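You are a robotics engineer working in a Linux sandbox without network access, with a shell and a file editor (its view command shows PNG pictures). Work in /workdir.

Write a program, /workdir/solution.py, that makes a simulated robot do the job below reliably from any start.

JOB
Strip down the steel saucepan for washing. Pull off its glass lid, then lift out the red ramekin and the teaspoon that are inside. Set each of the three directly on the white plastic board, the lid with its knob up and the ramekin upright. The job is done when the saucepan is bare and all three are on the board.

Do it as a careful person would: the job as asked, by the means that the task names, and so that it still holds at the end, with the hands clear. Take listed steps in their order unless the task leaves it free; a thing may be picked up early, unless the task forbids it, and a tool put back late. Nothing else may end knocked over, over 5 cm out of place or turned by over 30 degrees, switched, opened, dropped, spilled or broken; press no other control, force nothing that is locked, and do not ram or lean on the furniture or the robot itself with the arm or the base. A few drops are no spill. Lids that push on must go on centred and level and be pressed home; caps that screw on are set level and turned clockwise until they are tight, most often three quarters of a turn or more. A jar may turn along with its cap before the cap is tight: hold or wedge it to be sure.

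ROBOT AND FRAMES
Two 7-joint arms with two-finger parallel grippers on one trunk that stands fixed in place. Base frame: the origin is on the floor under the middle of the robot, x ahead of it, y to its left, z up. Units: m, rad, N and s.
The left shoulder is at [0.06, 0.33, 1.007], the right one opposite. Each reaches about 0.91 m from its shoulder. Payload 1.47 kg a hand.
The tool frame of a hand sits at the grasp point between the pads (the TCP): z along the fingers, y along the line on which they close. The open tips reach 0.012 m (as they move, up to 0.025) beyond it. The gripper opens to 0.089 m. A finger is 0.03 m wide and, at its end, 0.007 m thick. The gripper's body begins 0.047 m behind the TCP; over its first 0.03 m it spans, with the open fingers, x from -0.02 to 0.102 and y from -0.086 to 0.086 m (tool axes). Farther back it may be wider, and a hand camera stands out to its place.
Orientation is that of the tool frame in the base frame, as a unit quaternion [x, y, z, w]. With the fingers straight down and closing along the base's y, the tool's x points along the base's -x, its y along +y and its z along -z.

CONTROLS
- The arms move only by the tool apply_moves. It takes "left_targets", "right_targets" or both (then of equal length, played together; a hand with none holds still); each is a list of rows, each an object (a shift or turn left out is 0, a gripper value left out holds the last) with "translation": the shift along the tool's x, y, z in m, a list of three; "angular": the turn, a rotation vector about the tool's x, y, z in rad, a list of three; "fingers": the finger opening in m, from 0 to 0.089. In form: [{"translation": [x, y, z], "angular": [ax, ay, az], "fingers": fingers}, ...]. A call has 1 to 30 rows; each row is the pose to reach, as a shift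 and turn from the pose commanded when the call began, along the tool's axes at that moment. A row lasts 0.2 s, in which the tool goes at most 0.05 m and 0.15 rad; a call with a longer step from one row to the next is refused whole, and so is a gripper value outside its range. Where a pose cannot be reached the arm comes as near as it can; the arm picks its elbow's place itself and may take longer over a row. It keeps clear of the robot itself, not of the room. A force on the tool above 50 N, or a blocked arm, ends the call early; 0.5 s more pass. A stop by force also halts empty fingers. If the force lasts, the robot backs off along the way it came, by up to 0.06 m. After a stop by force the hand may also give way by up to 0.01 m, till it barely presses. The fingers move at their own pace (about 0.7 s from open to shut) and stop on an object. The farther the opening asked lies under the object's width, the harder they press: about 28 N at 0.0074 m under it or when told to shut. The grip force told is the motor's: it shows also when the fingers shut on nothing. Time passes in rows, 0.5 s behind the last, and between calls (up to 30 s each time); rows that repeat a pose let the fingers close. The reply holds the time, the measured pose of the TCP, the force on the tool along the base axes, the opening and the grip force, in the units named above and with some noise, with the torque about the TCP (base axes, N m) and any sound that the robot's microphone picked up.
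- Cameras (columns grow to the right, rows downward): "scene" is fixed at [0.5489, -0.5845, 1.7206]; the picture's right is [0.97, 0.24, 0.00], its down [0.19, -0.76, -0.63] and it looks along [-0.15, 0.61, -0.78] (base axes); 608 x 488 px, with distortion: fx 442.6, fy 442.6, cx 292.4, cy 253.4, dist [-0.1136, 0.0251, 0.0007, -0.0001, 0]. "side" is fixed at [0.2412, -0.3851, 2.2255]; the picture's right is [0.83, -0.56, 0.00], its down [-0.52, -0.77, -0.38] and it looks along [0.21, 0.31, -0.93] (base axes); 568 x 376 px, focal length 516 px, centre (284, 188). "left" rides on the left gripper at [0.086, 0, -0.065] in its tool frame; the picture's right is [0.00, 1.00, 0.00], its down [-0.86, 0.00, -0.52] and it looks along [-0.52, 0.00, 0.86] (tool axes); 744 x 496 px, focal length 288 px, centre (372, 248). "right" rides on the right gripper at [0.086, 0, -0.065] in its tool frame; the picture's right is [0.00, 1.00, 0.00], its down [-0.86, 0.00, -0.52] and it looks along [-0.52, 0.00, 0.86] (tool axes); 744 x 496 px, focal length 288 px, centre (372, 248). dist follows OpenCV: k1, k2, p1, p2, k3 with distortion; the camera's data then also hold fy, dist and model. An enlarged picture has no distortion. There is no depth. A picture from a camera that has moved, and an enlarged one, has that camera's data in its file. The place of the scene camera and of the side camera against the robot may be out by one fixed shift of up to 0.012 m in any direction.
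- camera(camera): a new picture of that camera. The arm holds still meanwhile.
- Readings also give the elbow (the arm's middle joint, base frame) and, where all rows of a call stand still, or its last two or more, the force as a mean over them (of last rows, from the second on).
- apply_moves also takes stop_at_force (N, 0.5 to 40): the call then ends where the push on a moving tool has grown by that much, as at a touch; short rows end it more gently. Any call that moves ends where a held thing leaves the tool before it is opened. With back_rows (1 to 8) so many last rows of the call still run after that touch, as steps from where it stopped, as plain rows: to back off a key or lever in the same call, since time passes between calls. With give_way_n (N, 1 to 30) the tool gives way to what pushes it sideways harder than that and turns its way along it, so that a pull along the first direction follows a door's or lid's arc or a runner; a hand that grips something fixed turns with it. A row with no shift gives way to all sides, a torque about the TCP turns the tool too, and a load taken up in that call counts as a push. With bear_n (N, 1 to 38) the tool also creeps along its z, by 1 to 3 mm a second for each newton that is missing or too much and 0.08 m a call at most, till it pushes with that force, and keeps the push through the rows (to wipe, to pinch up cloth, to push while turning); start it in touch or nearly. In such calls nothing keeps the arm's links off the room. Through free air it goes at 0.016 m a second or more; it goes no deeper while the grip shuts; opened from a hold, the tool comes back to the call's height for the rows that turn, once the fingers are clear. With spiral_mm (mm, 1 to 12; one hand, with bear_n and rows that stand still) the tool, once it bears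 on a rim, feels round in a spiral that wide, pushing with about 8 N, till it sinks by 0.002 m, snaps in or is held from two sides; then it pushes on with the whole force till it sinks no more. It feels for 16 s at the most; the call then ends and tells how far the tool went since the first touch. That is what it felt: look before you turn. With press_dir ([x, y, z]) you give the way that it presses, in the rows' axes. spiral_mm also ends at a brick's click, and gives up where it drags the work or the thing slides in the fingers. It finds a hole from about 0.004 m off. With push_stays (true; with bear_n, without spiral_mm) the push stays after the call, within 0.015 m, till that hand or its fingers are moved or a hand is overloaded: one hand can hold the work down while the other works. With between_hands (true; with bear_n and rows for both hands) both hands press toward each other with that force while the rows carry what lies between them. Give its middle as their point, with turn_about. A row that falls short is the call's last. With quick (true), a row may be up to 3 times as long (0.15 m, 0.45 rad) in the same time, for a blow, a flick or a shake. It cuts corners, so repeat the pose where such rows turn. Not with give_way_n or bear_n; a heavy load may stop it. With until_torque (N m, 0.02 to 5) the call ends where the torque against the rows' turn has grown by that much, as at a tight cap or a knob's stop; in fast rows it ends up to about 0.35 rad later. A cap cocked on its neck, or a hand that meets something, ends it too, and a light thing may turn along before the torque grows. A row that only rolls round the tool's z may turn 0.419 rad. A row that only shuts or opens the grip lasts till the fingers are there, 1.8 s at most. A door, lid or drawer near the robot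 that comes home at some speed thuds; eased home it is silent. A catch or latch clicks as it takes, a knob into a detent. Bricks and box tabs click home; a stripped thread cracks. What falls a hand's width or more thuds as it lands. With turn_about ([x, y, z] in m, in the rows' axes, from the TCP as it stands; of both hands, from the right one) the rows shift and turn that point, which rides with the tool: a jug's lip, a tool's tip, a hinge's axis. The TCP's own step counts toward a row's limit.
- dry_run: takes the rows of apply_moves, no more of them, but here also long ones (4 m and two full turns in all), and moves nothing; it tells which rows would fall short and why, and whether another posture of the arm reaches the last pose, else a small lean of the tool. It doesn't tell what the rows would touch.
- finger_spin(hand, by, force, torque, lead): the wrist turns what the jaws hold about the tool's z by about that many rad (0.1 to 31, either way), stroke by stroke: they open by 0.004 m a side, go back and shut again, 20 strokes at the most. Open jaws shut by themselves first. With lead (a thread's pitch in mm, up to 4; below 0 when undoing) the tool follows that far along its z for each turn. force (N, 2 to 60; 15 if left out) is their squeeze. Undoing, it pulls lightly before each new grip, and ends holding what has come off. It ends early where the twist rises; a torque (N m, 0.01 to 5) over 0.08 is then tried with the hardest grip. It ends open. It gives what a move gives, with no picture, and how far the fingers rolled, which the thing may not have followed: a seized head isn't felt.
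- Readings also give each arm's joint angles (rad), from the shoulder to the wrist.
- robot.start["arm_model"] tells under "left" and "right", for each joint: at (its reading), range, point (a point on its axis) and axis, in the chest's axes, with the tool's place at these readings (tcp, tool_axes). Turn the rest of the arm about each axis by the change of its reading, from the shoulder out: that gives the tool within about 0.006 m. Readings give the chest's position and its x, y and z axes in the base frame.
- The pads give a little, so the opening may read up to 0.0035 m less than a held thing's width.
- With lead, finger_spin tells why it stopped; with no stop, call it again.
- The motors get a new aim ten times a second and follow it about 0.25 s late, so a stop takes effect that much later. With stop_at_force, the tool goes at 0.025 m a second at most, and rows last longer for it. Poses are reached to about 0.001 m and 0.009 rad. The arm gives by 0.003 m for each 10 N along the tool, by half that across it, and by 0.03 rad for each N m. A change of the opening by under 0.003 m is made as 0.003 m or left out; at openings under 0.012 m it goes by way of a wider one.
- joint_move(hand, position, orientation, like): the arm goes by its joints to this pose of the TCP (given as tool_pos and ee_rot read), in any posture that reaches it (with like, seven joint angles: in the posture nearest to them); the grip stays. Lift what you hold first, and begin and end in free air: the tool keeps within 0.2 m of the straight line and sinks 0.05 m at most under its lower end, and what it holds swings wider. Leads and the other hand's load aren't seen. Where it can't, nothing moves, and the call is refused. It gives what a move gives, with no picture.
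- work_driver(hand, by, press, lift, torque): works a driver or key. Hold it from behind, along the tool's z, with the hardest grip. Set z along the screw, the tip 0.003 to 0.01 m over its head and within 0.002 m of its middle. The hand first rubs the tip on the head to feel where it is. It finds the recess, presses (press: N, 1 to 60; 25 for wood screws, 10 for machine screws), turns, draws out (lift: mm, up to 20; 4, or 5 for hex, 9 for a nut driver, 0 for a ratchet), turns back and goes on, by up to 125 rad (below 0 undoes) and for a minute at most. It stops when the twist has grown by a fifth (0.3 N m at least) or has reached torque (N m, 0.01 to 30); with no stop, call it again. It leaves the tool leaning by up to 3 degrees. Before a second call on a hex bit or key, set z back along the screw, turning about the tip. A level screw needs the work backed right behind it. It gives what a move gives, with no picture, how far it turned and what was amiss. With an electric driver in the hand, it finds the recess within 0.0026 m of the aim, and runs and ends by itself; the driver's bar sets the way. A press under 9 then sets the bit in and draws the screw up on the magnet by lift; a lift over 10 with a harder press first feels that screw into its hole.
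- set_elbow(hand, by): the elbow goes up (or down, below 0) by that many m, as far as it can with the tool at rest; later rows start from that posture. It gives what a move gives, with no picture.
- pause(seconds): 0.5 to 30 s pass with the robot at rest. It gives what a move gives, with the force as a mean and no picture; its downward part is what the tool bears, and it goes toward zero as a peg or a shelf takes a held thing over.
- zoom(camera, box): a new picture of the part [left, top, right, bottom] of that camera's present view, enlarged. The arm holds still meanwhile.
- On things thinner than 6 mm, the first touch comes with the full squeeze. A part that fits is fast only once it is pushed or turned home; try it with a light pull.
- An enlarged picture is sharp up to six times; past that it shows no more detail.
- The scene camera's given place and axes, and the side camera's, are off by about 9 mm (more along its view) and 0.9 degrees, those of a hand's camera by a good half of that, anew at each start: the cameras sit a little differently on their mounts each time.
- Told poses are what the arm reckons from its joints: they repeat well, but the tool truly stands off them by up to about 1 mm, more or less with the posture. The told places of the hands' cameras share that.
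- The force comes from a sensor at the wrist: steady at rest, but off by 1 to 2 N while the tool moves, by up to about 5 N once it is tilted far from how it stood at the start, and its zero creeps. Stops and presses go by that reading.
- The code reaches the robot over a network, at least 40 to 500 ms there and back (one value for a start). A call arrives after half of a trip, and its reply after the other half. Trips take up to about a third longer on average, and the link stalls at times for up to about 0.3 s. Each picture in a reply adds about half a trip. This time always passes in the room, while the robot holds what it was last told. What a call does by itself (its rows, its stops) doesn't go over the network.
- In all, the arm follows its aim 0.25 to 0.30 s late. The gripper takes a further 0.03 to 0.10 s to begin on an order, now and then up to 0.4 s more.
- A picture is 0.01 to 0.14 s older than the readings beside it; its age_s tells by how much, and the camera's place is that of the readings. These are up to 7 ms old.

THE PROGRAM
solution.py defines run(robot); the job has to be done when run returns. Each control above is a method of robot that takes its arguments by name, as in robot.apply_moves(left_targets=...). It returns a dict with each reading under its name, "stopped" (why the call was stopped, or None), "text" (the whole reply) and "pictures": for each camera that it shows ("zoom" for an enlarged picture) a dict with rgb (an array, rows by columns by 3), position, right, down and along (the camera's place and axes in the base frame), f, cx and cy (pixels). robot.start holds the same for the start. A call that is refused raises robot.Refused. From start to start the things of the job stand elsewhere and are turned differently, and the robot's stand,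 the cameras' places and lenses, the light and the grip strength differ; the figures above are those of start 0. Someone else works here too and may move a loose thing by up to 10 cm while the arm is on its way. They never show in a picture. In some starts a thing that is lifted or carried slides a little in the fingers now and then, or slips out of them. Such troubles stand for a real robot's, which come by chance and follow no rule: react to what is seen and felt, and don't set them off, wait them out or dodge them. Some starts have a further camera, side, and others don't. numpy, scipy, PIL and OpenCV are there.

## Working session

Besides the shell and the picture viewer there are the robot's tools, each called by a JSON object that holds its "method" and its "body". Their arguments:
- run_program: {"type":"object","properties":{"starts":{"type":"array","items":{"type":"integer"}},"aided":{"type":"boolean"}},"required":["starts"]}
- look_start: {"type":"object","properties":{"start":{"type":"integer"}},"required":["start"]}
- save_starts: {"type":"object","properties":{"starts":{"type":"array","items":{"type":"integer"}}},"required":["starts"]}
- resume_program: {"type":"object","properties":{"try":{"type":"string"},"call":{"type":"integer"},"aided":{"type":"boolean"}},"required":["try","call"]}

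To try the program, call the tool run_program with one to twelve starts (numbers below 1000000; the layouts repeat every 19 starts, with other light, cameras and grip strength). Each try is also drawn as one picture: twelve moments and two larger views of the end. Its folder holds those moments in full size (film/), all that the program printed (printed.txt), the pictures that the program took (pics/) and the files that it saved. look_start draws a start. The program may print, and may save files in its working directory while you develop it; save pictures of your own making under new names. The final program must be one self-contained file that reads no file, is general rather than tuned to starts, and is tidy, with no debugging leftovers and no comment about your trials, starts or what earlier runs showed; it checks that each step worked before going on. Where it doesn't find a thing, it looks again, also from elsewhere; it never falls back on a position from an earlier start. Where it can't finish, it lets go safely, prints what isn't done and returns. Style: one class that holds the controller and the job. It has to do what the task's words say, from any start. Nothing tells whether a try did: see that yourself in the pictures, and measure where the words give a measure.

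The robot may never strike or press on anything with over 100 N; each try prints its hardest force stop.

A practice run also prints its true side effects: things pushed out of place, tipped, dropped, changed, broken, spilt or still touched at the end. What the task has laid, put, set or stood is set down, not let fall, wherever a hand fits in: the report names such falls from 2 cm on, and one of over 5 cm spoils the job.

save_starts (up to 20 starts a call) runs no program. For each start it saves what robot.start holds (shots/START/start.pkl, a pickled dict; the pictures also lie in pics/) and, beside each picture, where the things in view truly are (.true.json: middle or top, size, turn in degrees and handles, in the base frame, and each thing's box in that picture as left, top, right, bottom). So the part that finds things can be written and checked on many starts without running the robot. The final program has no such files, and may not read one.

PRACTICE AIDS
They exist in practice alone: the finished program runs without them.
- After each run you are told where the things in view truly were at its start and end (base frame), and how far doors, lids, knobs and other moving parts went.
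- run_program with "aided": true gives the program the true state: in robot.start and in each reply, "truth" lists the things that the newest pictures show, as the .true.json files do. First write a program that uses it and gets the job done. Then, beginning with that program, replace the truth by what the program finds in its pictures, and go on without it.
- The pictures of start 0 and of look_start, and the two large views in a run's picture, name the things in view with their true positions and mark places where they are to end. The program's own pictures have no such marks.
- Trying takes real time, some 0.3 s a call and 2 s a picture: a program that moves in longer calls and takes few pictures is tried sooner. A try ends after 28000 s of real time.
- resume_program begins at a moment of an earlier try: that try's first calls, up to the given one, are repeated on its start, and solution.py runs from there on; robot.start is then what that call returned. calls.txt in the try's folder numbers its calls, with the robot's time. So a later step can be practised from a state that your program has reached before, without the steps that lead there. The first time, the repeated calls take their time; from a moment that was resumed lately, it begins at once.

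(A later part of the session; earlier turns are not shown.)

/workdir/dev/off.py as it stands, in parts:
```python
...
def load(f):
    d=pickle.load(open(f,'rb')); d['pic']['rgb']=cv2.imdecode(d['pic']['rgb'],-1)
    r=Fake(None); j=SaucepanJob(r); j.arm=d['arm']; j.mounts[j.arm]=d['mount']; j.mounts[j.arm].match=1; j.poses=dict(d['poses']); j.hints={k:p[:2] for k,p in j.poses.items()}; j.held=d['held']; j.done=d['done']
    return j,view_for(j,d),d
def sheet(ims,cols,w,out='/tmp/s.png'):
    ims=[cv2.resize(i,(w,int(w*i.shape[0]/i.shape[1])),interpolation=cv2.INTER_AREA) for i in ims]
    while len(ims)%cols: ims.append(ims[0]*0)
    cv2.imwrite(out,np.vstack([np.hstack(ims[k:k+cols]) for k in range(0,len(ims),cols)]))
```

```bash
cd /workdir && cat dev/wrap.py; cat dev/off.py; cat dev/e5.py; ls runs; ls dev
```

```text
# ---------------- development wrapper
import pickle, time, traceback
TN = {'lid': 'saucepan lid', 'ramekin': 'ramekin', 'spoon': 'teaspoon', 'board': 'plastic board', 'pan': 'saucepan'}
def tpose(T, n):
    t = T[TN[n]]; c = np.array(t['centre']); y = np.radians(t['yaw'] or 0); z = t['foot_top_z'][0]
    if n == 'pan': c[:2] -= 0.083*np.array([np.cos(y), np.sin(y)])
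    if n == 'spoon': y += np.pi; z += 0.003
    return np.array([c[0], c[1], z, 0, 0, y])
class Proxy:
    def __init__(s, r):
        s.r, s.start, s.Refused, s.truth, s.f, s.t, s.n, s.events = r, r.start, r.Refused, {}, open('log.txt', 'w'), 0, 0, []
        s.note(r.start)
    def log(s, *a):
        with np.printoptions(precision=4, suppress=True, linewidth=200): print('%6.1f #%d' % (s.t, s.n), *a, file=s.f, flush=True)
    def event(s, e): s.events.append(e); s.log('EVENT', e)
    def note(s, o):
        s.t = o.get('time', s.t); s.fresh = set()
        for t in o.get('truth') or []: s.truth[t['name']] = t; s.fresh.add(t['name'])
    def __getattr__(s, k):
        def call(**kw):
            s.n += 1
            try: o = getattr(s.r, k)(**kw)
            except s.Refused as e: s.event('refused %s %s' % (k, str(e)[:150])); raise
            s.note(o)
            if k == 'camera': s.pic = o['pictures'][kw['camera']]
            else:
                h = kw.get('hand') or ('left' if 'left_targets' in kw else 'right')
                ex = [l for l in o['text'].split('\n') if l and not l.startswith(('left', 'right', 'time', 'chest', 'stopped', 'truth'))]
                s.log('  ', k[:5], h[0], len(kw.get(h+'_targets', [])), o[h+'_tool_pos'], 'F', np.round(o[h+'_force'], 1).tolist(), 'w', o[h+'_grip_width'], 'q', np.round(o[h+'_joint angles'], 1).tolist(), (o['stopped'] or '')[11:60], str(ex)[:200] if ex else '')
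                if o['stopped'] and 'as much as was asked' not in o['stopped']: s.event('stop:'+o['stopped'][-30:])
                if 'thud' in o['text']: s.event('thud')
            return o
        return call
class Dev(SaucepanJob):
    k = 0
    def snap(s):
        import sys
        v = super().snap(); s.k += 1; tag = sys._getframe(1).f_code.co_name
        if tag == 'look': tag = 'look_'+str(sys._getframe(2).f_locals.get('name'))
        else: tag += '_%s%s' % (sys._getframe(1).f_locals.get('name'), '' if sys._getframe(1).f_locals.get('rise', 1) > 0 else '_late')
        r = s.robot; pic = dict(r.pic); pic['rgb'] = cv2.imencode('.png', pic['rgb'])[1]
        pickle.dump({'pic': pic, 'truth': dict(r.truth), 'fresh': r.fresh, 'read': {k: v for k, v in s.state.items() if k not in ('pictures', 'truth')}, 'arm': s.arm, 'mount': s.mounts[s.arm],
                     'poses': dict(s.poses), 'held': s.held, 'done': set(s.done)}, open('%02d_%s.pkl' % (s.k, tag), 'wb'))
        r.log('snap', s.k, tag, 'cal %.2f' % s.mounts[s.arm].match); return v
    def search(s, *a):
        r = super().search(*a); s.score = r[0]; s.found = r[1]; return r
    def fit(s, *a, **k):
        r = super().fit(*a, **k); s.match = r[1]; return r
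    def detect(s, view, name, c, rad):
        ok = super().detect(view, name, c, rad); s.robot.log('detect', name, ok, 'score %.2f' % s.score, s.found[:3]); return ok
    def follow(s, view, name, pose=None):
        ok = super().follow(view, name, pose); r = s.robot; e = ''
        if ok and TN[name] in r.fresh: e = np.round((s.poses[name]-tpose(r.truth, name))[:3]*1000).astype(int)
        r.log('follow', name, ok, 'match %.2f' % s.match, s.poses.get(name), 'err', e); return ok
    def measure_hold(s, view, name):
        a = s.held_pose(); s.match = -1; super().measure_hold(view, name); b = s.held_pose(); t = s.robot.truth.get(TN[name], {})
        s.robot.log('hold', name, 'match %.2f' % s.match, 'shift', np.round((b-a)[:3]*1000), 'tilt %.1f' % np.degrees(np.hypot(*b[3:5])), 'true', t.get('tilt'), np.round((b[:2]-t['centre'][:2])*1000) if t else '')
    def plan_grasp(s, name, arm):
        g = super().plan_grasp(name, arm); s.robot.log('grasp', name, arm, np.round(np.degrees(s.attitude_of(s.tool_at(s.poses[name], g)[1]))), g.tcp, 'reach %.3f clear %.3f' % (g.reach, g.clearance)); return g
    def plan_spot(s, name, g, arm):
        t = time.time(); r = super().plan_spot(name, g, arm); s.robot.log('spot', name, arm, 'reach %.3f' % r[0], r[1], 'on board', s.local(r[1][:3], s.poses['board'])[:2], '%.1fs' % (time.time()-t)); return r
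    def note_litter(s, v):
        super().note_litter(v)
        if len(s.litter): s.robot.event('litter %d' % len(s.litter))
    def pick(s, name):
        ok = super().pick(name)
        if not ok: s.robot.event('pick failed '+name)
        return ok
    def set_down(s, name, spot):
        ok = super().set_down(name, spot)
        s.robot.log('set_down', name, ok, s.held_pose())
        if not ok: s.robot.event('set_down failed '+name)
        return ok
    def park(s, arm):
        if arm == 'left': s.robot.event('arm switch')
        super().park(arm)
def run(robot):
    p = Proxy(robot)
    try: Dev(p).run()
    except Exception: print(traceback.format_exc()[-700:])
    print('t', p.t, p.events)
import sys,pickle,time,glob; sys.path.insert(0,'/workdir/dev')
from main import *
np.set_printoptions(precision=1,suppress=True,linewidth=220)
TN={'lid':'saucepan lid','ramekin':'ramekin','spoon':'teaspoon','board':'plastic board','pan':'saucepan'}
def tpose(T,n):
    t=T[TN[n]]; c=np.array(t['centre']); y=np.radians(t['yaw'] or 0); z=t['foot_top_z'][0]
    if n=='pan': c[:2]-=0.083*np.array([np.cos(y),np.sin(y)])
    if n=='spoon': y+=np.pi; z+=0.003
    return np.array([c[0],c[1],z,0,0,y])
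class Fake:
    class Refused(Exception): pass
    def __init__(s,start): s.start=start; s.pic=None
    def camera(s,camera): return {'pictures':{camera:s.pic}}
def job_for(st):
    s=pickle.load(open(f'/workdir/shots/{st}/start.pkl','rb')); r=Fake(s); j=SaucepanJob(r); r.pic=s['pictures']['left']; j.snap(); return j
def view_for(j,d):
    j.state=d['read']; j.robot.pic=d['pic']; return j.snap()
def load(f):
    d=pickle.load(open(f,'rb')); d['pic']['rgb']=cv2.imdecode(d['pic']['rgb'],-1)
    r=Fake(None); j=SaucepanJob(r); j.arm=d['arm']; j.mounts[j.arm]=d['mount']; j.mounts[j.arm].match=1; j.poses=dict(d['poses']); j.hints={k:p[:2] for k,p in j.poses.items()}; j.held=d['held']; j.done=d['done']
    return j,view_for(j,d),d
def sheet(ims,cols,w,out='/tmp/s.png'):
    ims=[cv2.resize(i,(w,int(w*i.shape[0]/i.shape[1])),interpolation=cv2.INTER_AREA) for i in ims]
    while len(ims)%cols: ims.append(ims[0]*0)
    cv2.imwrite(out,np.vstack([np.hstack(ims[k:k+cols]) for k in range(0,len(ims),cols)]))
def run(robot):
    p = Proxy(robot); j = SaucepanJob(p); D = np.radians
    def truth():
        p.camera(camera='left'); return p.truth['teaspoon']
    def pick(head, lean, roll, shift, floor):
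        t = truth(); pose = tpose(p.truth, 'spoon'); pose[2] = floor
        ax = j.axes_of(D([head, lean, roll])); g = SimpleNamespace(tcp=np.array([shift, 0, 0.008])-0.024*ax[:, 2], axes=ax)
        tcp, axes = j.tool_at(pose, g)
        j.move([*tcp[:2], max(j.tool()[0][2], tcp[2]+0.04)], axes, fingers=0.022); j.move(tcp+0.015*UP, axes); j.move(tcp-0.012*UP, step=0.002, stop_at_force=3); j.grip(0)
        j.held = j.grasp_now('spoon', pose); w = [j.opening()]
        j.move(j.tool()[0]+0.035*UP, step=0.02); return w
    def put(spot):
        tcp, axes = j.tool_at(spot, j.held); j.move(tcp+0.03*UP, axes); j.move(tcp-0.015*UP, step=0.002, stop_at_force=3); j.grip(0.026); j.move(j.tool()[0]+0.06*UP, fingers=0.05)
    spot = np.array([0.45, 0.45, COUNTER, 0, 0, D(90)])
    pick(0, 20, 0, 0.016, BOARD_TOP); j.move(j.tool()[0]+0.1*UP); tcp, axes = j.tool_at(spot, j.held); j.move(tcp+0.14*UP, axes); put(spot)
    for head, lean, shift in ((0, 20, 0.016), (0, 12, 0.016), (0, 12, 0.002), (0, 20, 0.0), (180, 12, 0.0), (180, 12, 0.01), (180, 20, 0.004), (180, 20, 0.018), (180, 12, 0.03)):
        for roll in (0, 14):
            if truth()['tilt'] > 30: print('flipped on the counter')
            w = pick(head, lean, roll, shift, COUNTER); T = [truth()['tilt']]
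            c, ax = j.tool()
            for k in range(3):
                j.move(c+[0.04, 0.04, 0], step=0.03); j.move(c+[-0.04, -0.04, 0], step=0.03); p.pause(seconds=4)
            w.append(j.opening()); t = truth(); T.append(t['tilt'])
            put(spot); print(head, lean, shift, roll, 'w', w, 'tilt', T, 'ext', round(t['foot_top_z'][1]-t['foot_top_z'][0], 3), 'after', truth()['tilt'])
002_start0
003_start0
004_start0
005_start0
006_start1
006_start15
006_start2
006_start3
006_start4
006_start5
006_start6
006_start8
008_start1
009_start10
009_start11
009_start12
009_start14
009_start15
009_start2
009_start3
009_start7
009_start8
009_start9
010_start1
base.py
e1.py
e2.py
e3.py
e4.py
e5.py
kin.py
main.py
off.py
plan.py
sheet.py
vis.py
wrap.py
```

```bash
cd /workdir && sed -n 288,500p dev/main.py
```

```text
    def obstacles(self, *apart):
        """Upright discs [x, y, top, radius] of the saucepan (first) and of the things seen, but for those named."""
        apart = np.hstack(apart)
        return np.vstack([self.discs(name, self.poses[name]) for name in ("pan", *ORDER) if name in self.poses and name not in apart])

    def clearance(self, tcp, axes, opening, obstacles, in_pan=False):
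        """Least distance from the gripper to the obstacles, of which the first is hollow for a hand in the pan."""
        half = opening / 2
        flank = np.array([(0.016, half + 0.007, 0.024), (0.009, half + 0.013, 0.016), (0.009, half + 0.013, -0.005),
                          (0.009, half + 0.022, -0.02), (0.009, half + 0.033, -0.033),
                          (0.007, 0.052 + 0.47 * opening, -0.038 - 0.2 * opening), (0.025, 0.044, -0.047),
                          (0.028, 0.015, -0.047), (0.015, 0.052, -0.055), (0.03, 0.048, -0.08)])
        body = np.array([(-0.057, 0.022, -0.083), (0.05, 0.022, -0.06), (0.075, 0.022, -0.06), (0.102, 0.022, -0.047)])
        points = np.vstack([flank, flank * [-1, 1, 1], body])
        points = tcp[:, None] + np.vstack([points, points * [1, -1, 1]]) @ axes.transpose(0, 2, 1)
        least = np.inf
        for index, (x, y, top, radius) in enumerate(obstacles):
            distance = np.hypot(points[..., 0] - x, points[..., 1] - y)
            beside = PAN_INSIDE - distance if in_pan and index == 0 else distance - radius
            least = np.minimum(least, np.maximum(beside, points[..., 2] - top).min(1))
        return least

    def reach(self, arm, tcp, axes):
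        """How far a tool pose lies within the arm's span and the wrist's turn; below 0 it is out of reach."""
        fingers = axes[..., 2]
        back = SHOULDERS[arm] - tcp + WRIST_LENGTH * fingers
        along = (back * fingers).sum(-1)
        across = np.linalg.norm(back - along[..., None] * fingers, axis=-1)
        return np.minimum(ARM_SPAN - np.hypot(along, across - WRIST_OFFSET), 0.1 * (WRIST_TURN - np.abs(self.wrist_turn(arm, tcp, axes))))

    def wrist_turn(self, arm, tcp, axes):
        turn = np.arctan2(axes[..., 1, 0], axes[..., 0, 0]) - self.bearing(arm, tcp)
        return (turn + np.pi) % (2 * np.pi) - np.pi

    @staticmethod
    def bearing(arm, point):
        return np.arctan2(point[..., 1] - SHOULDERS[arm][1], point[..., 0] - SHOULDERS[arm][0])

    @staticmethod
    def nearest_arm(pose):
        return min(SHOULDERS, key=lambda arm: np.linalg.norm(pose[:2] - SHOULDERS[arm][:2]))

    # ---- Finding things

    def locate(self, name):
        """Looks for a thing from one place after another and returns the view from above that confirms it."""
        for spot in self.lookouts(name):
            for _ in range(2):
                view = self.look(spot, self.models[name].look_height)
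                if name in ORDER and np.linalg.norm(spot - self.hints["pan"]) < 0.2:
                    self.detect(view, "pan", self.hints["pan"], 0.12)
                if not self.detect(view, name, spot, 0.16):
                    break
                if np.linalg.norm(self.hints[name] - spot) < 0.06:
                    return view
                spot = self.hints[name]
        raise RuntimeError(f"the {name} is nowhere to be seen")

    def lookouts(self, name):
        """Where to look: its last place, what the fixed cameras suggest, then all over the counter."""
        if name in self.hints:
            yield self.hints[name]
        for camera in ("scene", "side"):
            if name in ("pan", "board", "lid") and camera in self.robot.start["pictures"]:
                view = self.view_of(self.robot.camera(camera=camera)["pictures"][camera])
                yield self.search(view, self.models[name], (0.6, 0.0), (0.3, 0.6))[1][:2]
        yield from (self.hints[other] for other in ("pan", "board") if other in self.hints)
        yield from (np.array([x, y]) for x in (0.45, 0.7) for y in (0.0, 0.3, -0.3))

    def detect(self, view, name, centre, radius):
        """Searches a view for a thing round a centre and notes its pose; False if it is not seen."""
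        if name == "spoon":
            view = self.uncluttered(view)
        score, pose = self.search(view, self.models[name], centre, radius)
        return score >= self.models[name].least_score and self.follow(view, name, pose)

    def follow(self, view, name, pose=None):
        """Refines a thing's pose in a view that may show only a part of it; False if it is no longer there."""
        model, pose = self.models[name], self.poses[name] if pose is None else pose
        if name == "spoon":
            pose = np.r_[pose[:2], self.surface_under(pose), pose[3:]]
        pose, match = self.fit(view, model, pose, model.slack)
        if np.hypot(*pose[3:5]) < 0.07:
            pose[3:5] = 0
        if match >= model.least_match:
            self.poses[name], self.hints[name] = pose, pose[:2]
        return match >= model.least_match

    def uncluttered(self, view):
        """The view without the saucepan's wall and handle or the things on the board, whose edges mimic a spoon."""
        pan = self.poses["pan"]
        masked, floor = (SimpleNamespace(**{**vars(view), "clear": view.clear.copy()}) for _ in range(2))
        self.hide(masked, self.shell("pan", pan, slice(1)))
        self.hide(masked, self.placed(np.array([(x, y, 0.09) for x in (0.09, 0.255) for y in (-0.012, 0.012)]), pan))
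        self.hide(floor, self.placed(self.oval(0.074, 0.074, 0.005, 32).points, pan))
        masked.clear |= view.clear - floor.clear
        for name in self.done - {"spoon"}:
            self.hide(masked, self.shell(name, self.poses[name]))
        return masked

    def surface_under(self, pose):
        if np.linalg.norm(pose[:2] - self.poses["pan"][:2]) < PAN_INSIDE:
            return PAN_FLOOR
        return BOARD_TOP if self.on_board(pose) else COUNTER

    def on_board(self, pose):
        return bool((np.abs(self.local(pose[:3], self.poses["board"])[:2]) < BOARD_HALF).all())

    def measure_hold(self, view, name):
        """Sees how the thing now sits in the fingers, and hides it from the view."""
        model, pose = self.models[name], self.held_pose()
        if not model.lengthwise:
            seen, match = self.fit(view, model, pose, [0.01, 0.01, 0.01, 0.2, 0.2, 0], reaches=(24, 12, 6, 3, 2))
            if match >= 0.7:
                self.held, pose = self.grasp_now(name, seen), seen
        if name != "lid":
            self.hide(view, self.shell(name, pose))

    def note_litter(self, view):
        """Notes where something coloured or black, other than the three things, lies on the board."""
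        for name in self.done:
            self.hide(view, self.shell(name, self.poses[name]))
        x, y = np.meshgrid(np.arange(-0.18, 0.181, 0.01), np.arange(-0.12, 0.121, 0.01))
        points = self.placed(np.dstack([x, y, np.full_like(x, BOARD_TOP - COUNTER)]), self.poses["board"])
        pixels = self.project(view, points)
        colour = self.sample(cv2.GaussianBlur(view.rgb, (0, 0), 2.5), pixels)
        seen = self.visible(view, pixels) & ((np.abs(x) < 0.135) | (np.abs(y) > 0.05))
        ratio = (colour + 10) / (np.median(colour[seen], axis=0) + 10)
        self.litter = points[seen & ((ratio.min(2) < 0.55 * ratio.max(2)) | (ratio.max(2) < 0.25))]

    # ---- Pictures

    def snap(self):
        """A view through the working hand's camera, with the gripper masked out."""
        picture = self.robot.camera(camera=self.arm)["pictures"][self.arm]
        view, opening = self.view_of(picture), self.opening()
        if opening > OPEN - 0.002 and self.mounts[self.arm].match < 0.9:
            self.calibrate(view)
        tcp, axes = self.tool()
        view.position, view.axes = tcp + axes @ self.mounts[self.arm].place, self.mounts[self.arm].axes @ axes.T
        tip = 0.012 + 0.013 * np.sqrt(max(0.0, 1 - (opening / OPEN) ** 2))
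        pad = [(x, opening / 2 + y, tip - z) for x in (-0.016, 0.016) for y in (0, 0.008) for z in (0, 0.045)]
        link = [(x, opening / 2 + y, tip - z) for x in (-0.011, 0.011)
                for y, z in ((0, 0.008), (0.013, 0.008), (0, 0.07), (0.02, 0.04), (0.055, 0.065))]
        palm = [(x, y, z) for x in (-0.03, 0.03) for y in (0, 0.052) for z in (-0.045, -0.065)]
        for part in (pad, link, palm):
            for side in (-1, 1):
                self.hide(view, tcp + (np.array(part) * [1, side, 1]) @ axes.T)
        return view

    def calibrate(self, view):
        """Finds how the camera sits on its mount from where the open fingers show in its picture."""
        view.position, view.axes = CAMERA_PLACE, CAMERA_AXES
        edge = self.lines(np.vstack([OPEN_FINGER_EDGES[:, ::-1] * [1, -1, 1], OPEN_FINGER_EDGES]), 0.001, signed=True)
        across = 3 * self.directions(view, edge.points[::3], edge.tangents[::3])[1]
        steps = np.arange(-0.018, 0.0181, 0.0012)
        shifts = np.stack(np.meshgrid(steps, steps, steps), -1).reshape(-1, 3)
        pixels = self.project(view, edge.points[::3] + shifts[:, None])
        image = cv2.GaussianBlur(np.log(np.minimum(view.grey, 150) + 20), (0, 0), 1.5)
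        contrast = self.sample(image, pixels + across) - self.sample(image, pixels - across)
        pose = np.r_[shifts[contrast.clip(-0.7, 0.7).mean(1).argmax()], 0, 0, 0]
        pose, match = self.fit(view, SimpleNamespace(edges=[edge], channel="grey"), pose, [0.01] * 3 + [0.004] * 3)
        if match > max(0.5, self.mounts[self.arm].match):
            turn = self.turn_of(pose)
            self.mounts[self.arm] = SimpleNamespace(place=(CAMERA_PLACE - pose[:3]) @ turn, axes=CAMERA_AXES @ turn, match=match)

    @staticmethod
    def view_of(picture):
        rgb, focal = picture["rgb"].astype(np.float32), np.array([picture["f"], picture.get("fy", picture["f"])])
        centre = np.array([picture["cx"], picture["cy"]]) - 0.5
        if picture.get("dist") is not None:
            lens = np.array([[focal[0], 0, centre[0]], [0, focal[1], centre[1]], [0, 0, 1]])
            rgb = cv2.undistort(rgb, lens, np.array(picture["dist"], float))
        return SimpleNamespace(
            rgb=rgb, grey=rgb.mean(2), red=255 * (rgb[..., 0] - rgb[..., 1]) / (rgb[..., 0] + rgb[..., 1] + 40),
            position=np.array(picture["position"]), axes=np.array([picture[key] for key in ("right", "down", "along")]),
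            focal=focal, centre=centre, clear=np.ones(rgb.shape[:2], np.uint8))

    def search(self, view, model, centre, radius):
        """Best score and pose of a level outline round a centre, at any of the heights at which it may lie."""
        size = int(max(np.linalg.norm(edge.points[:, :2], axis=1).max() for edge in model.edges) / model.cell) + 2
        spans = np.ceil(np.broadcast_to(radius, 2) / model.cell).astype(int) + size
        x, y = np.meshgrid(*[middle + model.cell * np.arange(-span, span + 1) for middle, span in zip(centre, spans)])
        blur = max(0.7, 0.4 * model.cell * view.focal[0] / np.linalg.norm(view.position - [*centre, COUNTER]))
        image = cv2.GaussianBlur(getattr(view, model.channel), (0, 0), blur)
        scores = np.ones((len(model.bases), len(model.turns), len(x) - 2 * size, len(x[0]) - 2 * size), np.float32)
        for base, score in zip(model.bases, scores):
            for edge in model.edges:
                pixels = self.project(view, np.dstack([x, y, np.full_like(x, base + edge.points[:, 2].mean())]))
                score *= self.agreement(self.sample(image, pixels), self.visible(view, pixels), edge, model, size).clip(0)
        base, turn, row, column = np.unravel_index(scores.argmax(), scores.shape)
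        return (scores.max() ** (1 / len(model.edges)),
                np.array([x[0, column + size], y[row + size, 0], model.bases[base], 0, 0, model.turns[turn]]))

    def agreement(self, plan, visible, edge, model, size):
        """For each turn and place, how well the edges of a picture as seen from above run along a part of an outline."""
        gy, gx = np.gradient(cv2.GaussianBlur(plan, (0, 0), 0.7))
        power = 1 if edge.signed else 2
        field = ((gx + 1j * gy) / np.sqrt(gx * gx + gy * gy + 9) * visible) ** power
        field = np.dstack([field.real, field.imag]).astype(np.float32)
        responses = []
        for turn in model.turns[:1] if edge.round else model.turns:
            normals = ((edge.tangents[:, 1] - 1j * edge.tangents[:, 0]) * np.exp(1j * turn)) ** power
            cells = np.round(self.placed(edge.points, np.array([0, 0, 0, 0, 0, turn])) / model.cell).astype(int) + size
            stamp = np.zeros((2 * size + 1, 2 * size + 1, 2), np.float32)
            np.add.at(stamp, (cells[:, 1], cells[:, 0]), np.c_[normals.real, normals.imag] / len(cells))
            responses.append(cv2.matchTemplate(field, stamp, cv2.TM_CCORR))
        return np.array(responses)

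    def fit(self, view, model, pose, slack, reaches=(5, 3, 2, 2)):
        """Slides an outline onto the picture's edges; slack is the spread allowed to each value of the pose.

        Returns the pose and, of the worst part of the outline that is in view, the share that lies on an edge.
```

```bash
cd /workdir && ls runs/009_start14; grep -v '^ *[0-9.]* #[0-9]*    ' runs/009_start14/log.txt | cut -c1-190 | head -120
```

```text
01_look_pan.pkl
02_look_board.pkl
03_look_lid.pkl
04_approach_lid.pkl
05_approach_lid_late.pkl
06_set_down_lid.pkl
07_set_down_lid_late.pkl
08_look_board.pkl
09_set_down_lid.pkl
10_set_down_lid_late.pkl
11_look_board.pkl
12_set_down_lid.pkl
13_set_down_lid_late.pkl
14_look_board.pkl
15_set_down_lid.pkl
16_look_board.pkl
17_look_lid.pkl
18_look_lid.pkl
19_approach_lid.pkl
20_approach_lid_late.pkl
21_set_down_lid.pkl
22_set_down_lid_late.pkl
23_look_board.pkl
24_look_lid.pkl
25_approach_lid.pkl
26_approach_lid_late.pkl
27_set_down_lid.pkl
28_set_down_lid_late.pkl
29_look_board.pkl
30_look_lid.pkl
31_approach_lid.pkl
32_approach_lid_late.pkl
33_look_board.pkl
34_look_lid.pkl
35_approach_lid.pkl
36_approach_lid_late.pkl
37_set_down_lid.pkl
38_look_board.pkl
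39_set_down_lid.pkl
40_set_down_lid_late.pkl
41_look_board.pkl
42_look_lid.pkl
43_approach_lid.pkl
44_approach_lid_late.pkl
45_set_down_lid.pkl
46_set_down_lid_late.pkl
47_look_board.pkl
48_look_lid.pkl
49_approach_lid.pkl
50_look_board.pkl
51_look_lid.pkl
52_approach_lid.pkl
53_approach_lid_late.pkl
54_look_board.pkl
55_look_lid.pkl
56_approach_lid.pkl
57_look_board.pkl
58_look_lid.pkl
59_approach_lid.pkl
60_approach_lid_late.pkl
61_set_down_lid.pkl
62_set_down_lid_late.pkl
63_look_board.pkl
64_look_lid.pkl
65_approach_lid.pkl
66_approach_lid_late.pkl
67_set_down_lid.pkl
68_set_down_lid_late.pkl
69_look_board.pkl
70_look_lid.pkl
71_approach_lid.pkl
72_approach_lid_late.pkl
73_set_down_lid.pkl
74_set_down_lid_late.pkl
75_look_board.pkl
76_set_down_lid.pkl
77_set_down_lid_late.pkl
78_look_board.pkl
79_look_lid.pkl
80_approach_lid.pkl
81_look_board.pkl
82_look_lid.pkl
83_approach_lid.pkl
84_approach_lid_late.pkl
85_set_down_lid.pkl
86_set_down_lid_late.pkl
87_look_board.pkl
88_look_lid.pkl
89_approach_lid.pkl
90_approach_lid_late.pkl
91_look_board.pkl
92_look_lid.pkl
93_approach_lid.pkl
94_look_board.pkl
95_look_lid.pkl
calls.txt
film
film.png
log.txt
pics
printed.txt
solution.py
   8.0 #4 snap 1 look_pan cal 0.80
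   8.0 #4 follow pan True match 0.39 [0.5606 0.2512 0.9    0.     0.     4.7244] err [-1  1  0]
   8.0 #4 detect pan True score 0.65 [0.558 0.252 0.9  ]
  11.3 #7 snap 2 look_board cal 0.80
  11.3 #7 follow board True match 0.99 [ 0.4855 -0.1617  0.9     0.      0.      0.0261] err [-2 -1  0]
  11.3 #7 detect board True score 0.95 [ 0.488 -0.16   0.9  ]
  14.6 #9 snap 3 look_lid cal 0.82
  14.6 #9 follow pan True match 0.46 [0.5602 0.2511 0.9    0.     0.     4.7259] err [-2  1  0]
  14.6 #9 detect pan True score 0.66 [0.5576 0.2542 0.9   ]
  14.6 #9 follow lid True match 0.78 [0.562  0.2492 0.9852 0.     0.     0.    ] err [ 0 -1 -1]
  14.6 #9 detect lid True score 0.82 [0.5626 0.2492 0.986 ]
  14.6 #9 grasp lid left [-10.  38.  -0.] [-0.0067  0.0011  0.0627] reach 0.226 clear 0.036
  14.6 #9 spot lid left reach 0.117 [ 0.5299 -0.1485  0.9115  0.      0.     -1.2001] on board [0.0447 0.012 ] 0.2s
  14.6 #9 grasp lid left [-11.  38.  -0.] [-0.0066  0.0013  0.0627] reach 0.224 clear 0.036
  17.6 #11 snap 4 approach_lid cal 0.99
  17.6 #11 follow lid True match 0.94 [0.5623 0.2492 0.9852 0.     0.     0.    ] err [ 0 -1 -1]
  17.6 #11 detect lid True score 0.75 [0.562  0.2492 0.986 ]
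  23.0 #15 snap 5 approach_lid_late cal 0.99
  23.0 #15 follow lid True match 0.94 [0.5623 0.2491 0.9848 0.     0.     0.    ] err [ 0 -1 -1]
  29.0 #18 spot lid left reach 0.087 [ 0.5288 -0.1447  0.9115  0.      0.      0.2548] on board [0.0437 0.0158] 0.2s
  33.3 #20 snap 6 set_down_lid cal 0.99
  33.3 #20 hold lid match 0.37 shift [0. 0. 0.] tilt 0.2 true 12 [ 2. -5.]
  33.3 #20 follow board True match 0.96 [ 0.489  -0.1635  0.9     0.      0.      0.0184] err [ 1 -2  0]
  37.7 #22 snap 7 set_down_lid_late cal 0.99
  37.7 #22 hold lid match 0.37 shift [0. 0. 0.] tilt 0.3 true 11 [ 3. -6.]
  37.7 #22 follow board True match 0.84 [ 0.4894 -0.163   0.9     0.      0.      0.0227] err [ 1 -2  0]
  44.2 #25 set_down lid False [ 0.5286 -0.1459  0.9334 -0.005  -0.0009  0.2545]
  44.2 #25 EVENT set_down failed lid
  49.8 #28 snap 8 look_board cal 0.99
  49.8 #28 follow board True match 0.90 [ 0.4864 -0.1632  0.9     0.      0.      0.0133] err [-2 -2  0]
  49.8 #28 detect board True score 0.66 [ 0.4814 -0.163   0.9   ]
  49.8 #28 spot lid left reach 0.073 [ 0.4341 -0.1994  0.9115  0.      0.     -1.8583] on board [-0.0527 -0.0355] 0.2s
  53.8 #30 snap 9 set_down_lid cal 0.99
  53.8 #30 hold lid match 0.36 shift [0. 0. 0.] tilt 0.3 true 13 [-6.  1.]
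  53.8 #30 follow board True match 0.86 [ 0.4869 -0.1607  0.9     0.      0.      0.0129] err [-1  0  0]
  58.0 #32 snap 10 set_down_lid_late cal 0.99
  58.0 #32 hold lid match 0.59 shift [0. 0. 0.] tilt 0.1 true 13 [-6.  1.]
  58.0 #32 follow board True match 0.82 [ 0.4875 -0.1604  0.9     0.      0.      0.0143] err [0 1 0]
  63.4 #35 set_down lid False [ 0.4342 -0.1988  0.935  -0.0006  0.0016 -1.8612]
  63.4 #35 EVENT set_down failed lid
  68.7 #38 snap 11 look_board cal 0.99
  68.7 #38 follow board True match 0.87 [ 0.4863 -0.1623  0.9     0.      0.      0.0162] err [-2 -1  0]
  68.7 #38 detect board True score 0.62 [ 0.4835 -0.1604  0.9   ]
  68.7 #38 spot lid left reach 0.160 [ 0.4037 -0.1117  0.9115  0.      0.     -0.062 ] on board [-0.0818  0.0519] 0.2s
  71.8 #40 snap 12 set_down_lid cal 0.99
  71.8 #40 hold lid match 0.33 shift [0. 0. 0.] tilt 0.3 true 19 [  8. -10.]
  71.8 #40 follow board True match 0.97 [ 0.4887 -0.1629  0.9     0.      0.      0.015 ] err [ 1 -2  0]
  76.1 #42 snap 13 set_down_lid_late cal 0.99
  76.1 #42 hold lid match 0.33 shift [0. 0. 0.] tilt 0.3 true 20 [  8. -10.]
  76.1 #42 follow board True match 0.96 [ 0.4887 -0.1622  0.9     0.      0.      0.0112] err [ 1 -1  0]
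  79.0 #44 set_down lid False [ 0.4037 -0.1118  0.945   0.0008  0.0037 -0.0637]
  79.0 #44 EVENT set_down failed lid
  83.0 #47 snap 14 look_board cal 0.99
  83.0 #47 follow board True match 0.86 [ 0.486  -0.163   0.9     0.      0.      0.0136] err [-2 -2  0]
  83.0 #47 detect board True score 0.63 [ 0.4847 -0.1622  0.9   ]
  83.0 #47 spot lid left reach 0.055 [ 0.5766 -0.2196  0.9115  0.      0.     -1.0314] on board [ 0.0898 -0.0578] 0.2s
  86.3 #49 snap 15 set_down_lid cal 0.99
  86.3 #49 hold lid match 0.30 shift [0. 0. 0.] tilt 0.1 true 26 [ -4. -15.]
  86.3 #49 follow board True match 0.80 [ 0.4869 -0.1626  0.9     0.      0.      0.0145] err [-1 -2  0]
  92.1 #51 set_down lid False [ 0.5768 -0.2201  0.9522 -0.     -0.0042 -1.0365]
  92.1 #51 EVENT set_down failed lid
  93.9 #52 EVENT stop:d pose is now the measured one
 102.3 #58 snap 16 look_board cal 0.99
 102.3 #58 follow board True match 0.93 [ 0.4852 -0.1612  0.9     0.      0.      0.0235] err [-2 -1  0]
 102.3 #58 detect board True score 0.86 [ 0.4829 -0.1626  0.9   ]
 104.4 #60 snap 17 look_lid cal 0.99
 104.4 #60 follow lid True match 0.71 [ 0.595  -0.1855  0.903   0.      0.      0.    ] err [-4  1 -8]
 104.4 #60 detect lid True score 0.78 [ 0.5952 -0.1839  0.905 ]
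 104.4 #60 grasp lid right [12. 38. -0.] [-0.0066 -0.0014  0.0627] reach 0.221 clear 0.106
 104.4 #60 spot lid right reach 0.067 [ 0.5877 -0.0928  0.9115  0.      0.     -1.2918] on board [0.1041 0.066 ] 0.2s
 104.4 #60 EVENT arm switch
 110.7 #63 snap 18 look_lid cal 1.00
 110.7 #63 follow lid True match 0.69 [ 0.593  -0.1836  0.901   0.0336  0.0748  0.    ] err [ -5   0 -10]
 110.7 #63 detect lid True score 0.78 [ 0.593  -0.1835  0.905 ]
 110.7 #63 grasp lid right [11. 34.  3.] [-0.0066 -0.0015  0.0627] reach 0.220 clear 0.108
 112.9 #65 snap 19 approach_lid cal 1.00
 112.9 #65 follow lid True match 0.60 [ 0.5924 -0.1818  0.9011  0.      0.      0.    ] err [ -6   2 -10]
 112.9 #65 detect lid True score 0.77 [ 0.593  -0.1816  0.905 ]
 119.8 #69 snap 20 approach_lid_late cal 1.00
 119.8 #69 follow lid True match 0.54 [ 0.5927 -0.1831  0.9032  0.      0.      0.    ] err [-4  0 -8]
 126.3 #72 spot lid right reach 0.099 [ 0.5873 -0.0927  0.9115  0.      0.     -1.0734] on board [0.1037 0.066 ] 0.2s
 129.5 #74 snap 21 set_down_lid cal 1.00
 129.5 #74 hold lid match 0.59 shift [0. 0. 0.] tilt 0.3 true 1 [-6.  8.]
 129.5 #74 follow board True match 0.90 [ 0.4832 -0.1548  0.9     0.      0.      0.0371] err [-2  3  0]
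 133.8 #76 snap 22 set_down_lid_late cal 1.00
 133.8 #76 hold lid match 0.56 shift [0. 0. 0.] tilt 0.2 true 4 [-5.  8.]
 133.8 #76 follow board True match 0.89 [ 0.4834 -0.1554  0.9     0.      0.      0.0389] err [-2  3  0]
 141.5 #79 set_down lid True [ 0.5884 -0.0924  0.9119  0.0065 -0.0006 -1.0777]
 150.6 #85 snap 23 look_board cal 1.00
 150.6 #85 follow board True match 0.86 [ 0.4821 -0.1588  0.9     0.      0.      0.0384] err [-3 -1  0]
 150.6 #85 detect board True score 0.69 [ 0.4834 -0.1594  0.9   ]
 150.6 #85 follow lid True match 0.75 [ 0.5889 -0.1017  0.9068 -0.0302  0.0648  0.    ] err [-4 -2 -4]
 150.6 #85 detect lid True score 0.74 [ 0.5893 -0.1007  0.905 ]
 152.8 #87 snap 24 look_lid cal 1.00
 152.8 #87 follow lid True match 0.90 [ 0.5901 -0.1007  0.9107  0.      0.      0.    ] err [-3 -1  0]
 152.8 #87 detect lid True score 0.76 [ 0.5909 -0.1017  0.905 ]
 152.8 #87 grasp lid right [25. 38.  0.] [-0.0061 -0.0028  0.0627] reach 0.225 clear 0.046
 152.8 #87 spot lid right reach 0.225 [ 0.5836 -0.0889  0.9115  0.      0.      0.019 ] on board [0.1042 0.066 ] 0.2s
 152.8 #87 grasp lid right [24. 38. -0.] [-0.0062 -0.0027  0.0627] reach 0.226 clear 0.045
 155.1 #89 snap 25 approach_lid cal 1.00
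 155.1 #89 follow lid True match 0.54 [ 0.5891 -0.0977  0.903   0.      0.      0.    ] err [-4  2 -8]
 155.1 #89 detect lid True score 0.71 [ 0.5901 -0.0967  0.905 ]
 161.7 #93 snap 26 approach_lid_late cal 1.00
 161.7 #93 follow lid True match 0.54 [ 0.5898 -0.0982  0.9038  0.      0.      0.    ] err [-3  2 -7]
 168.2 #96 spot lid right reach 0.110 [ 0.5837 -0.0889  0.9115  0.      0.     -1.141 ] on board [0.1042 0.066 ] 0.2s
 171.6 #98 snap 27 set_down_lid cal 1.00
 171.6 #98 hold lid match 0.49 shift [0. 0. 0.] tilt 0.2 true 1 [-4.  4.]
 171.6 #98 follow board True match 0.96 [ 0.4829 -0.1558  0.9     0.      0.      0.0354] err [-2  2  0]
 175.8 #100 snap 28 set_down_lid_late cal 1.00
 175.8 #100 hold lid match 0.48 shift [0. 0. 0.] tilt 0.1 true 1 [-4.  5.]
 175.8 #100 follow board True match 0.91 [ 0.4829 -0.1551  0.9     0.      0.      0.0378] err [-2  3  0]
 183.6 #103 set_down lid True [ 0.584  -0.0891  0.9101  0.0018 -0.0012 -1.143 ]
 193.2 #109 snap 29 look_board cal 1.00
 193.2 #109 follow board True match 0.84 [ 0.4821 -0.1587  0.9     0.      0.      0.0397] err [-3 -1  0]
 193.2 #109 detect board True score 0.74 [ 0.4829 -0.1591  0.9   ]
 193.2 #109 follow lid True match 0.75 [ 0.5833 -0.0952  0.9069 -0.032   0.0656  0.    ] err [-5 -2 -5]
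 193.2 #109 detect lid True score 0.71 [ 0.5837 -0.0949  0.905 ]
 195.3 #111 snap 30 look_lid cal 1.00
 195.3 #111 follow lid True match 0.93 [ 0.5851 -0.0948  0.9109  0.      0.      0.    ] err [-3 -2 -1]
 195.3 #111 detect lid True score 0.76 [ 0.5853 -0.0952  0.905 ]
```

```bash
cd /workdir && python3 - <<'E'
import sys; sys.path.insert(0,'dev')
from off import *
ims=[]
for f in ['009_start14/05_approach_lid_late','009_start14/06_set_down_lid','009_start14/07_set_down_lid_late','009_start14/15_set_down_lid','009_start14/25_approach_lid','009_start3/06_set_down_lid']:
    j,v,d=load(f'runs/{f}.pkl'); ims.append(cv2.cvtColor(d['pic']['rgb'],cv2.COLOR_RGB2BGR)); print(f,d['truth']['saucepan lid'])
sheet(ims,2,744)
E
sed -n 1,200p runs/009_start14/log.txt | sed -n 14,60p | cut -c1-200; cat runs/009_start14/printed.txt | cut -c1-1500
```

```text
009_start14/05_approach_lid_late {'name': 'saucepan lid', 'centre': [0.562, 0.25, 1.015], 'size': [0.18, 0.18, 0.058], 'yaw': -90.0, 'tilt': 0, 'foot_top_z': [0.986, 1.045], 'handles': [[0.562, 0.25, 1.038]]}
009_start14/06_set_down_lid {'name': 'saucepan lid', 'centre': [0.526, -0.14, 1.042], 'size': [0.18, 0.18, 0.058], 'yaw': -77.0, 'tilt': 12, 'foot_top_z': [0.991, 1.094], 'handles': [[0.525, -0.144, 1.065]]}
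009_start14/07_set_down_lid_late {'name': 'saucepan lid', 'centre': [0.526, -0.139, 0.968], 'size': [0.18, 0.18, 0.058], 'yaw': -77.0, 'tilt': 11, 'foot_top_z': [0.918, 1.019], 'handles': [[0.526, -0.144, 0.991]]}
009_start14/15_set_down_lid {'name': 'saucepan lid', 'centre': [0.582, -0.205, 1.036], 'size': [0.18, 0.18, 0.058], 'yaw': -152.0, 'tilt': 26, 'foot_top_z': [0.956, 1.116], 'handles': [[0.572, -0.206, 1.057]]}
009_start14/25_approach_lid {'name': 'saucepan lid', 'centre': [0.593, -0.1, 0.941], 'size': [0.18, 0.18, 0.058], 'yaw': 156.0, 'tilt': 0, 'foot_top_z': [0.911, 0.971], 'handles': [[0.593, -0.1, 0.964]]}
009_start3/06_set_down_lid {'name': 'saucepan lid', 'centre': [0.532, -0.176, 1.045], 'size': [0.18, 0.18, 0.058], 'yaw': -92.0, 'tilt': 2, 'foot_top_z': [1.013, 1.078], 'handles': [[0.532, -0.176, 1.069]]}
  14.6 #9 follow lid True match 0.78 [0.562  0.2492 0.9852 0.     0.     0.    ] err [ 0 -1 -1]
  14.6 #9 detect lid True score 0.82 [0.5626 0.2492 0.986 ]
  14.6 #9 grasp lid left [-10.  38.  -0.] [-0.0067  0.0011  0.0627] reach 0.226 clear 0.036
  14.6 #9 spot lid left reach 0.117 [ 0.5299 -0.1485  0.9115  0.      0.     -1.2001] on board [0.0447 0.012 ] 0.2s
  14.6 #9 grasp lid left [-11.  38.  -0.] [-0.0066  0.0013  0.0627] reach 0.224 clear 0.036
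  17.6 #10    apply l 2 [0.5553, 0.2518, 1.108] F [-0.7, 0.9, -0.2] w 0.0889 q [0.2, -0.4, -0.0, 2.3, 0.0, 0.6, -0.1]  
  17.6 #11 snap 4 approach_lid cal 0.99
  17.6 #11 follow lid True match 0.94 [0.5623 0.2492 0.9852 0.     0.     0.    ] err [ 0 -1 -1]
  17.6 #11 detect lid True score 0.75 [0.562  0.2492 0.986 ]
  19.8 #12    apply l 1 [0.5553, 0.2499, 1.1079] F [-0.6, 1.2, -0.5] w 0.0698 q [0.2, -0.4, -0.0, 2.3, 0.0, 0.6, -0.0]  
  21.1 #13    apply l 3 [0.5553, 0.2499, 1.1079] F [-0.7, 1.1, -0.6] w 0.0698 q [0.2, -0.4, -0.0, 2.3, 0.0, 0.6, -0.0]  
  23.0 #14    apply l 5 [0.5556, 0.2502, 1.0829] F [-1.1, 1.3, -0.2] w 0.0698 q [0.2, -0.4, -0.0, 2.3, 0.0, 0.5, -0.0]  
  23.0 #15 snap 5 approach_lid_late cal 0.99
  23.0 #15 follow lid True match 0.94 [0.5623 0.2491 0.9848 0.     0.     0.    ] err [ 0 -1 -1]
  25.8 #16    apply l 8 [0.5564, 0.2506, 1.0475] F [-1.2, 1.0, -0.7] w 0.0698 q [0.2, -0.3, -0.0, 2.4, 0.0, 0.4, -0.1]  
  27.6 #17    apply l 3 [0.5563, 0.2508, 1.0484] F [-1.2, 1.0, 1.7] w 0.0406 q [0.2, -0.3, -0.0, 2.4, 0.0, 0.4, -0.0]  
  29.0 #18    apply l 2 [0.556, 0.2504, 1.0815] F [-0.9, 0.8, -3.5] w 0.0406 q [0.2, -0.4, -0.0, 2.4, 0.0, 0.5, -0.0]  
  29.0 #18 spot lid left reach 0.087 [ 0.5288 -0.1447  0.9115  0.      0.      0.2548] on board [0.0437 0.0158] 0.2s
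  33.3 #19    apply l 16 [0.5215, -0.1448, 1.0835] F [-1.1, 1.0, -3.5] w 0.0398 q [0.5, 0.4, 0.7, 1.4, -0.9, 1.2, 1.4]  
  33.3 #20 snap 6 set_down_lid cal 0.99
  33.3 #20 hold lid match 0.37 shift [0. 0. 0.] tilt 0.2 true 12 [ 2. -5.]
  33.3 #20 follow board True match 0.96 [ 0.489  -0.1635  0.9     0.      0.      0.0184] err [ 1 -2  0]
  37.7 #21    apply l 15 [0.5226, -0.1443, 1.0093] F [-0.7, 0.9, -3.9] w 0.0398 q [0.4, 0.5, 0.6, 1.6, -1.0, 1.1, 1.5]  
  37.7 #22 snap 7 set_down_lid_late cal 0.99
  37.7 #22 hold lid match 0.37 shift [0. 0. 0.] tilt 0.3 true 11 [ 3. -6.]
  37.7 #22 follow board True match 0.84 [ 0.4894 -0.163   0.9     0.      0.      0.0227] err [ 1 -2  0]
  39.9 #23    apply l 1 [0.5223, -0.1455, 1.0102] F [-0.8, 1.2, -3.4] w 0.0398 q [0.5, 0.5, 0.6, 1.5, -1.0, 1.1, 1.5]  
  42.6 #24    apply l 28 [0.5223, -0.1455, 0.9972] F [-0.8, 1.4, -1.3] w 0.0398 q [0.5, 0.5, 0.6, 1.6, -1.0, 1.1, 1.5] row 10 (left hand): the force on the tool changed 
  44.2 #25    apply l 22 [0.5222, -0.1455, 0.997] F [-0.9, 1.3, -0.5] w 0.0398 q [0.5, 0.5, 0.6, 1.6, -1.0, 1.1, 1.5] row 4 (left hand): the force on the tool changed  
  44.2 #25 set_down lid False [ 0.5286 -0.1459  0.9334 -0.005  -0.0009  0.2545]
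  44.2 #25 EVENT set_down failed lid
  46.8 #26    apply l 5 [0.5227, -0.1459, 1.0815] F [-0.8, 1.6, -3.8] w 0.0398 q [0.5, 0.4, 0.6, 1.4, -0.9, 1.2, 1.4]  
  49.8 #27    apply l 10 [0.4513, -0.1195, 1.1663] F [-0.2, -0.1, -2.8] w 0.0398 q [0.1, -0.1, 0.7, 1.8, 0.1, 0.7, -0.1]  
  49.8 #28 snap 8 look_board cal 0.99
  49.8 #28 follow board True match 0.90 [ 0.4864 -0.1632  0.9     0.      0.      0.0133] err [-2 -2  0]
  49.8 #28 detect board True score 0.66 [ 0.4814 -0.163   0.9   ]
  49.8 #28 spot lid left reach 0.073 [ 0.4341 -0.1994  0.9115  0.      0.     -1.8583] on board [-0.0527 -0.0355] 0.2s
  53.8 #29    apply l 12 [0.4376, -0.1931, 1.0825] F [0.8, -0.9, -1.5] w 0.0398 q [0.2, 0.5, 0.8, 1.3, 0.3, 1.2, -1.3]  
  53.8 #30 snap 9 set_down_lid cal 0.99
  53.8 #30 hold lid match 0.36 shift [0. 0. 0.] tilt 0.3 true 13 [-6.  1.]
  53.8 #30 follow board True match 0.86 [ 0.4869 -0.1607  0.9     0.      0.      0.0129] err [-1  0  0]
  58.0 #31    apply l 15 [0.4378, -0.1948, 1.0093] F [0.8, -1.4, -1.0] w 0.0398 q [0.2, 0.6, 0.8, 1.5, 0.3, 1.0, -1.3]  
  58.0 #32 snap 10 set_down_lid_late cal 0.99
  58.0 #32 hold lid match 0.59 shift [0. 0. 0.] tilt 0.1 true 13 [-6.  1.]
  58.0 #32 follow board True match 0.82 [ 0.4875 -0.1604  0.9     0.      0.      0.0143] err [0 1 0]
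  59.5 #33    apply l 1 [0.4374, -0.1938, 1.0098] F [0.8, -1.8, -1.3] w 0.0398 q [0.1, 0.6, 0.8, 1.5, 0.3, 1.0, -1.3]  
  62.0 #34    apply l 28 [0.4373, -0.1941, 0.9986] F [0.7, -1.2, -0.2] w 0.0398 q [0.1, 0.6, 0.8, 1.5, 0.3, 1.0, -1.4] row 9 (left hand): the force on the tool changed  
Not done, not seen on the board: lid, ramekin, spoon.
t 571.9 ['set_down failed lid', 'set_down failed lid', 'set_down failed lid', 'set_down failed lid', 'stop:d pose is now the measured one', 'arm switch', 'stop:d pose is now the measured one', 'pick failed lid', 'set_down failed lid', 'pick failed lid', 'pick failed lid', 'pick failed lid', 'set_down failed lid', 'pick failed lid', 'stop:d pose is now the measured one', 'pick failed lid', 'pick failed lid']
```

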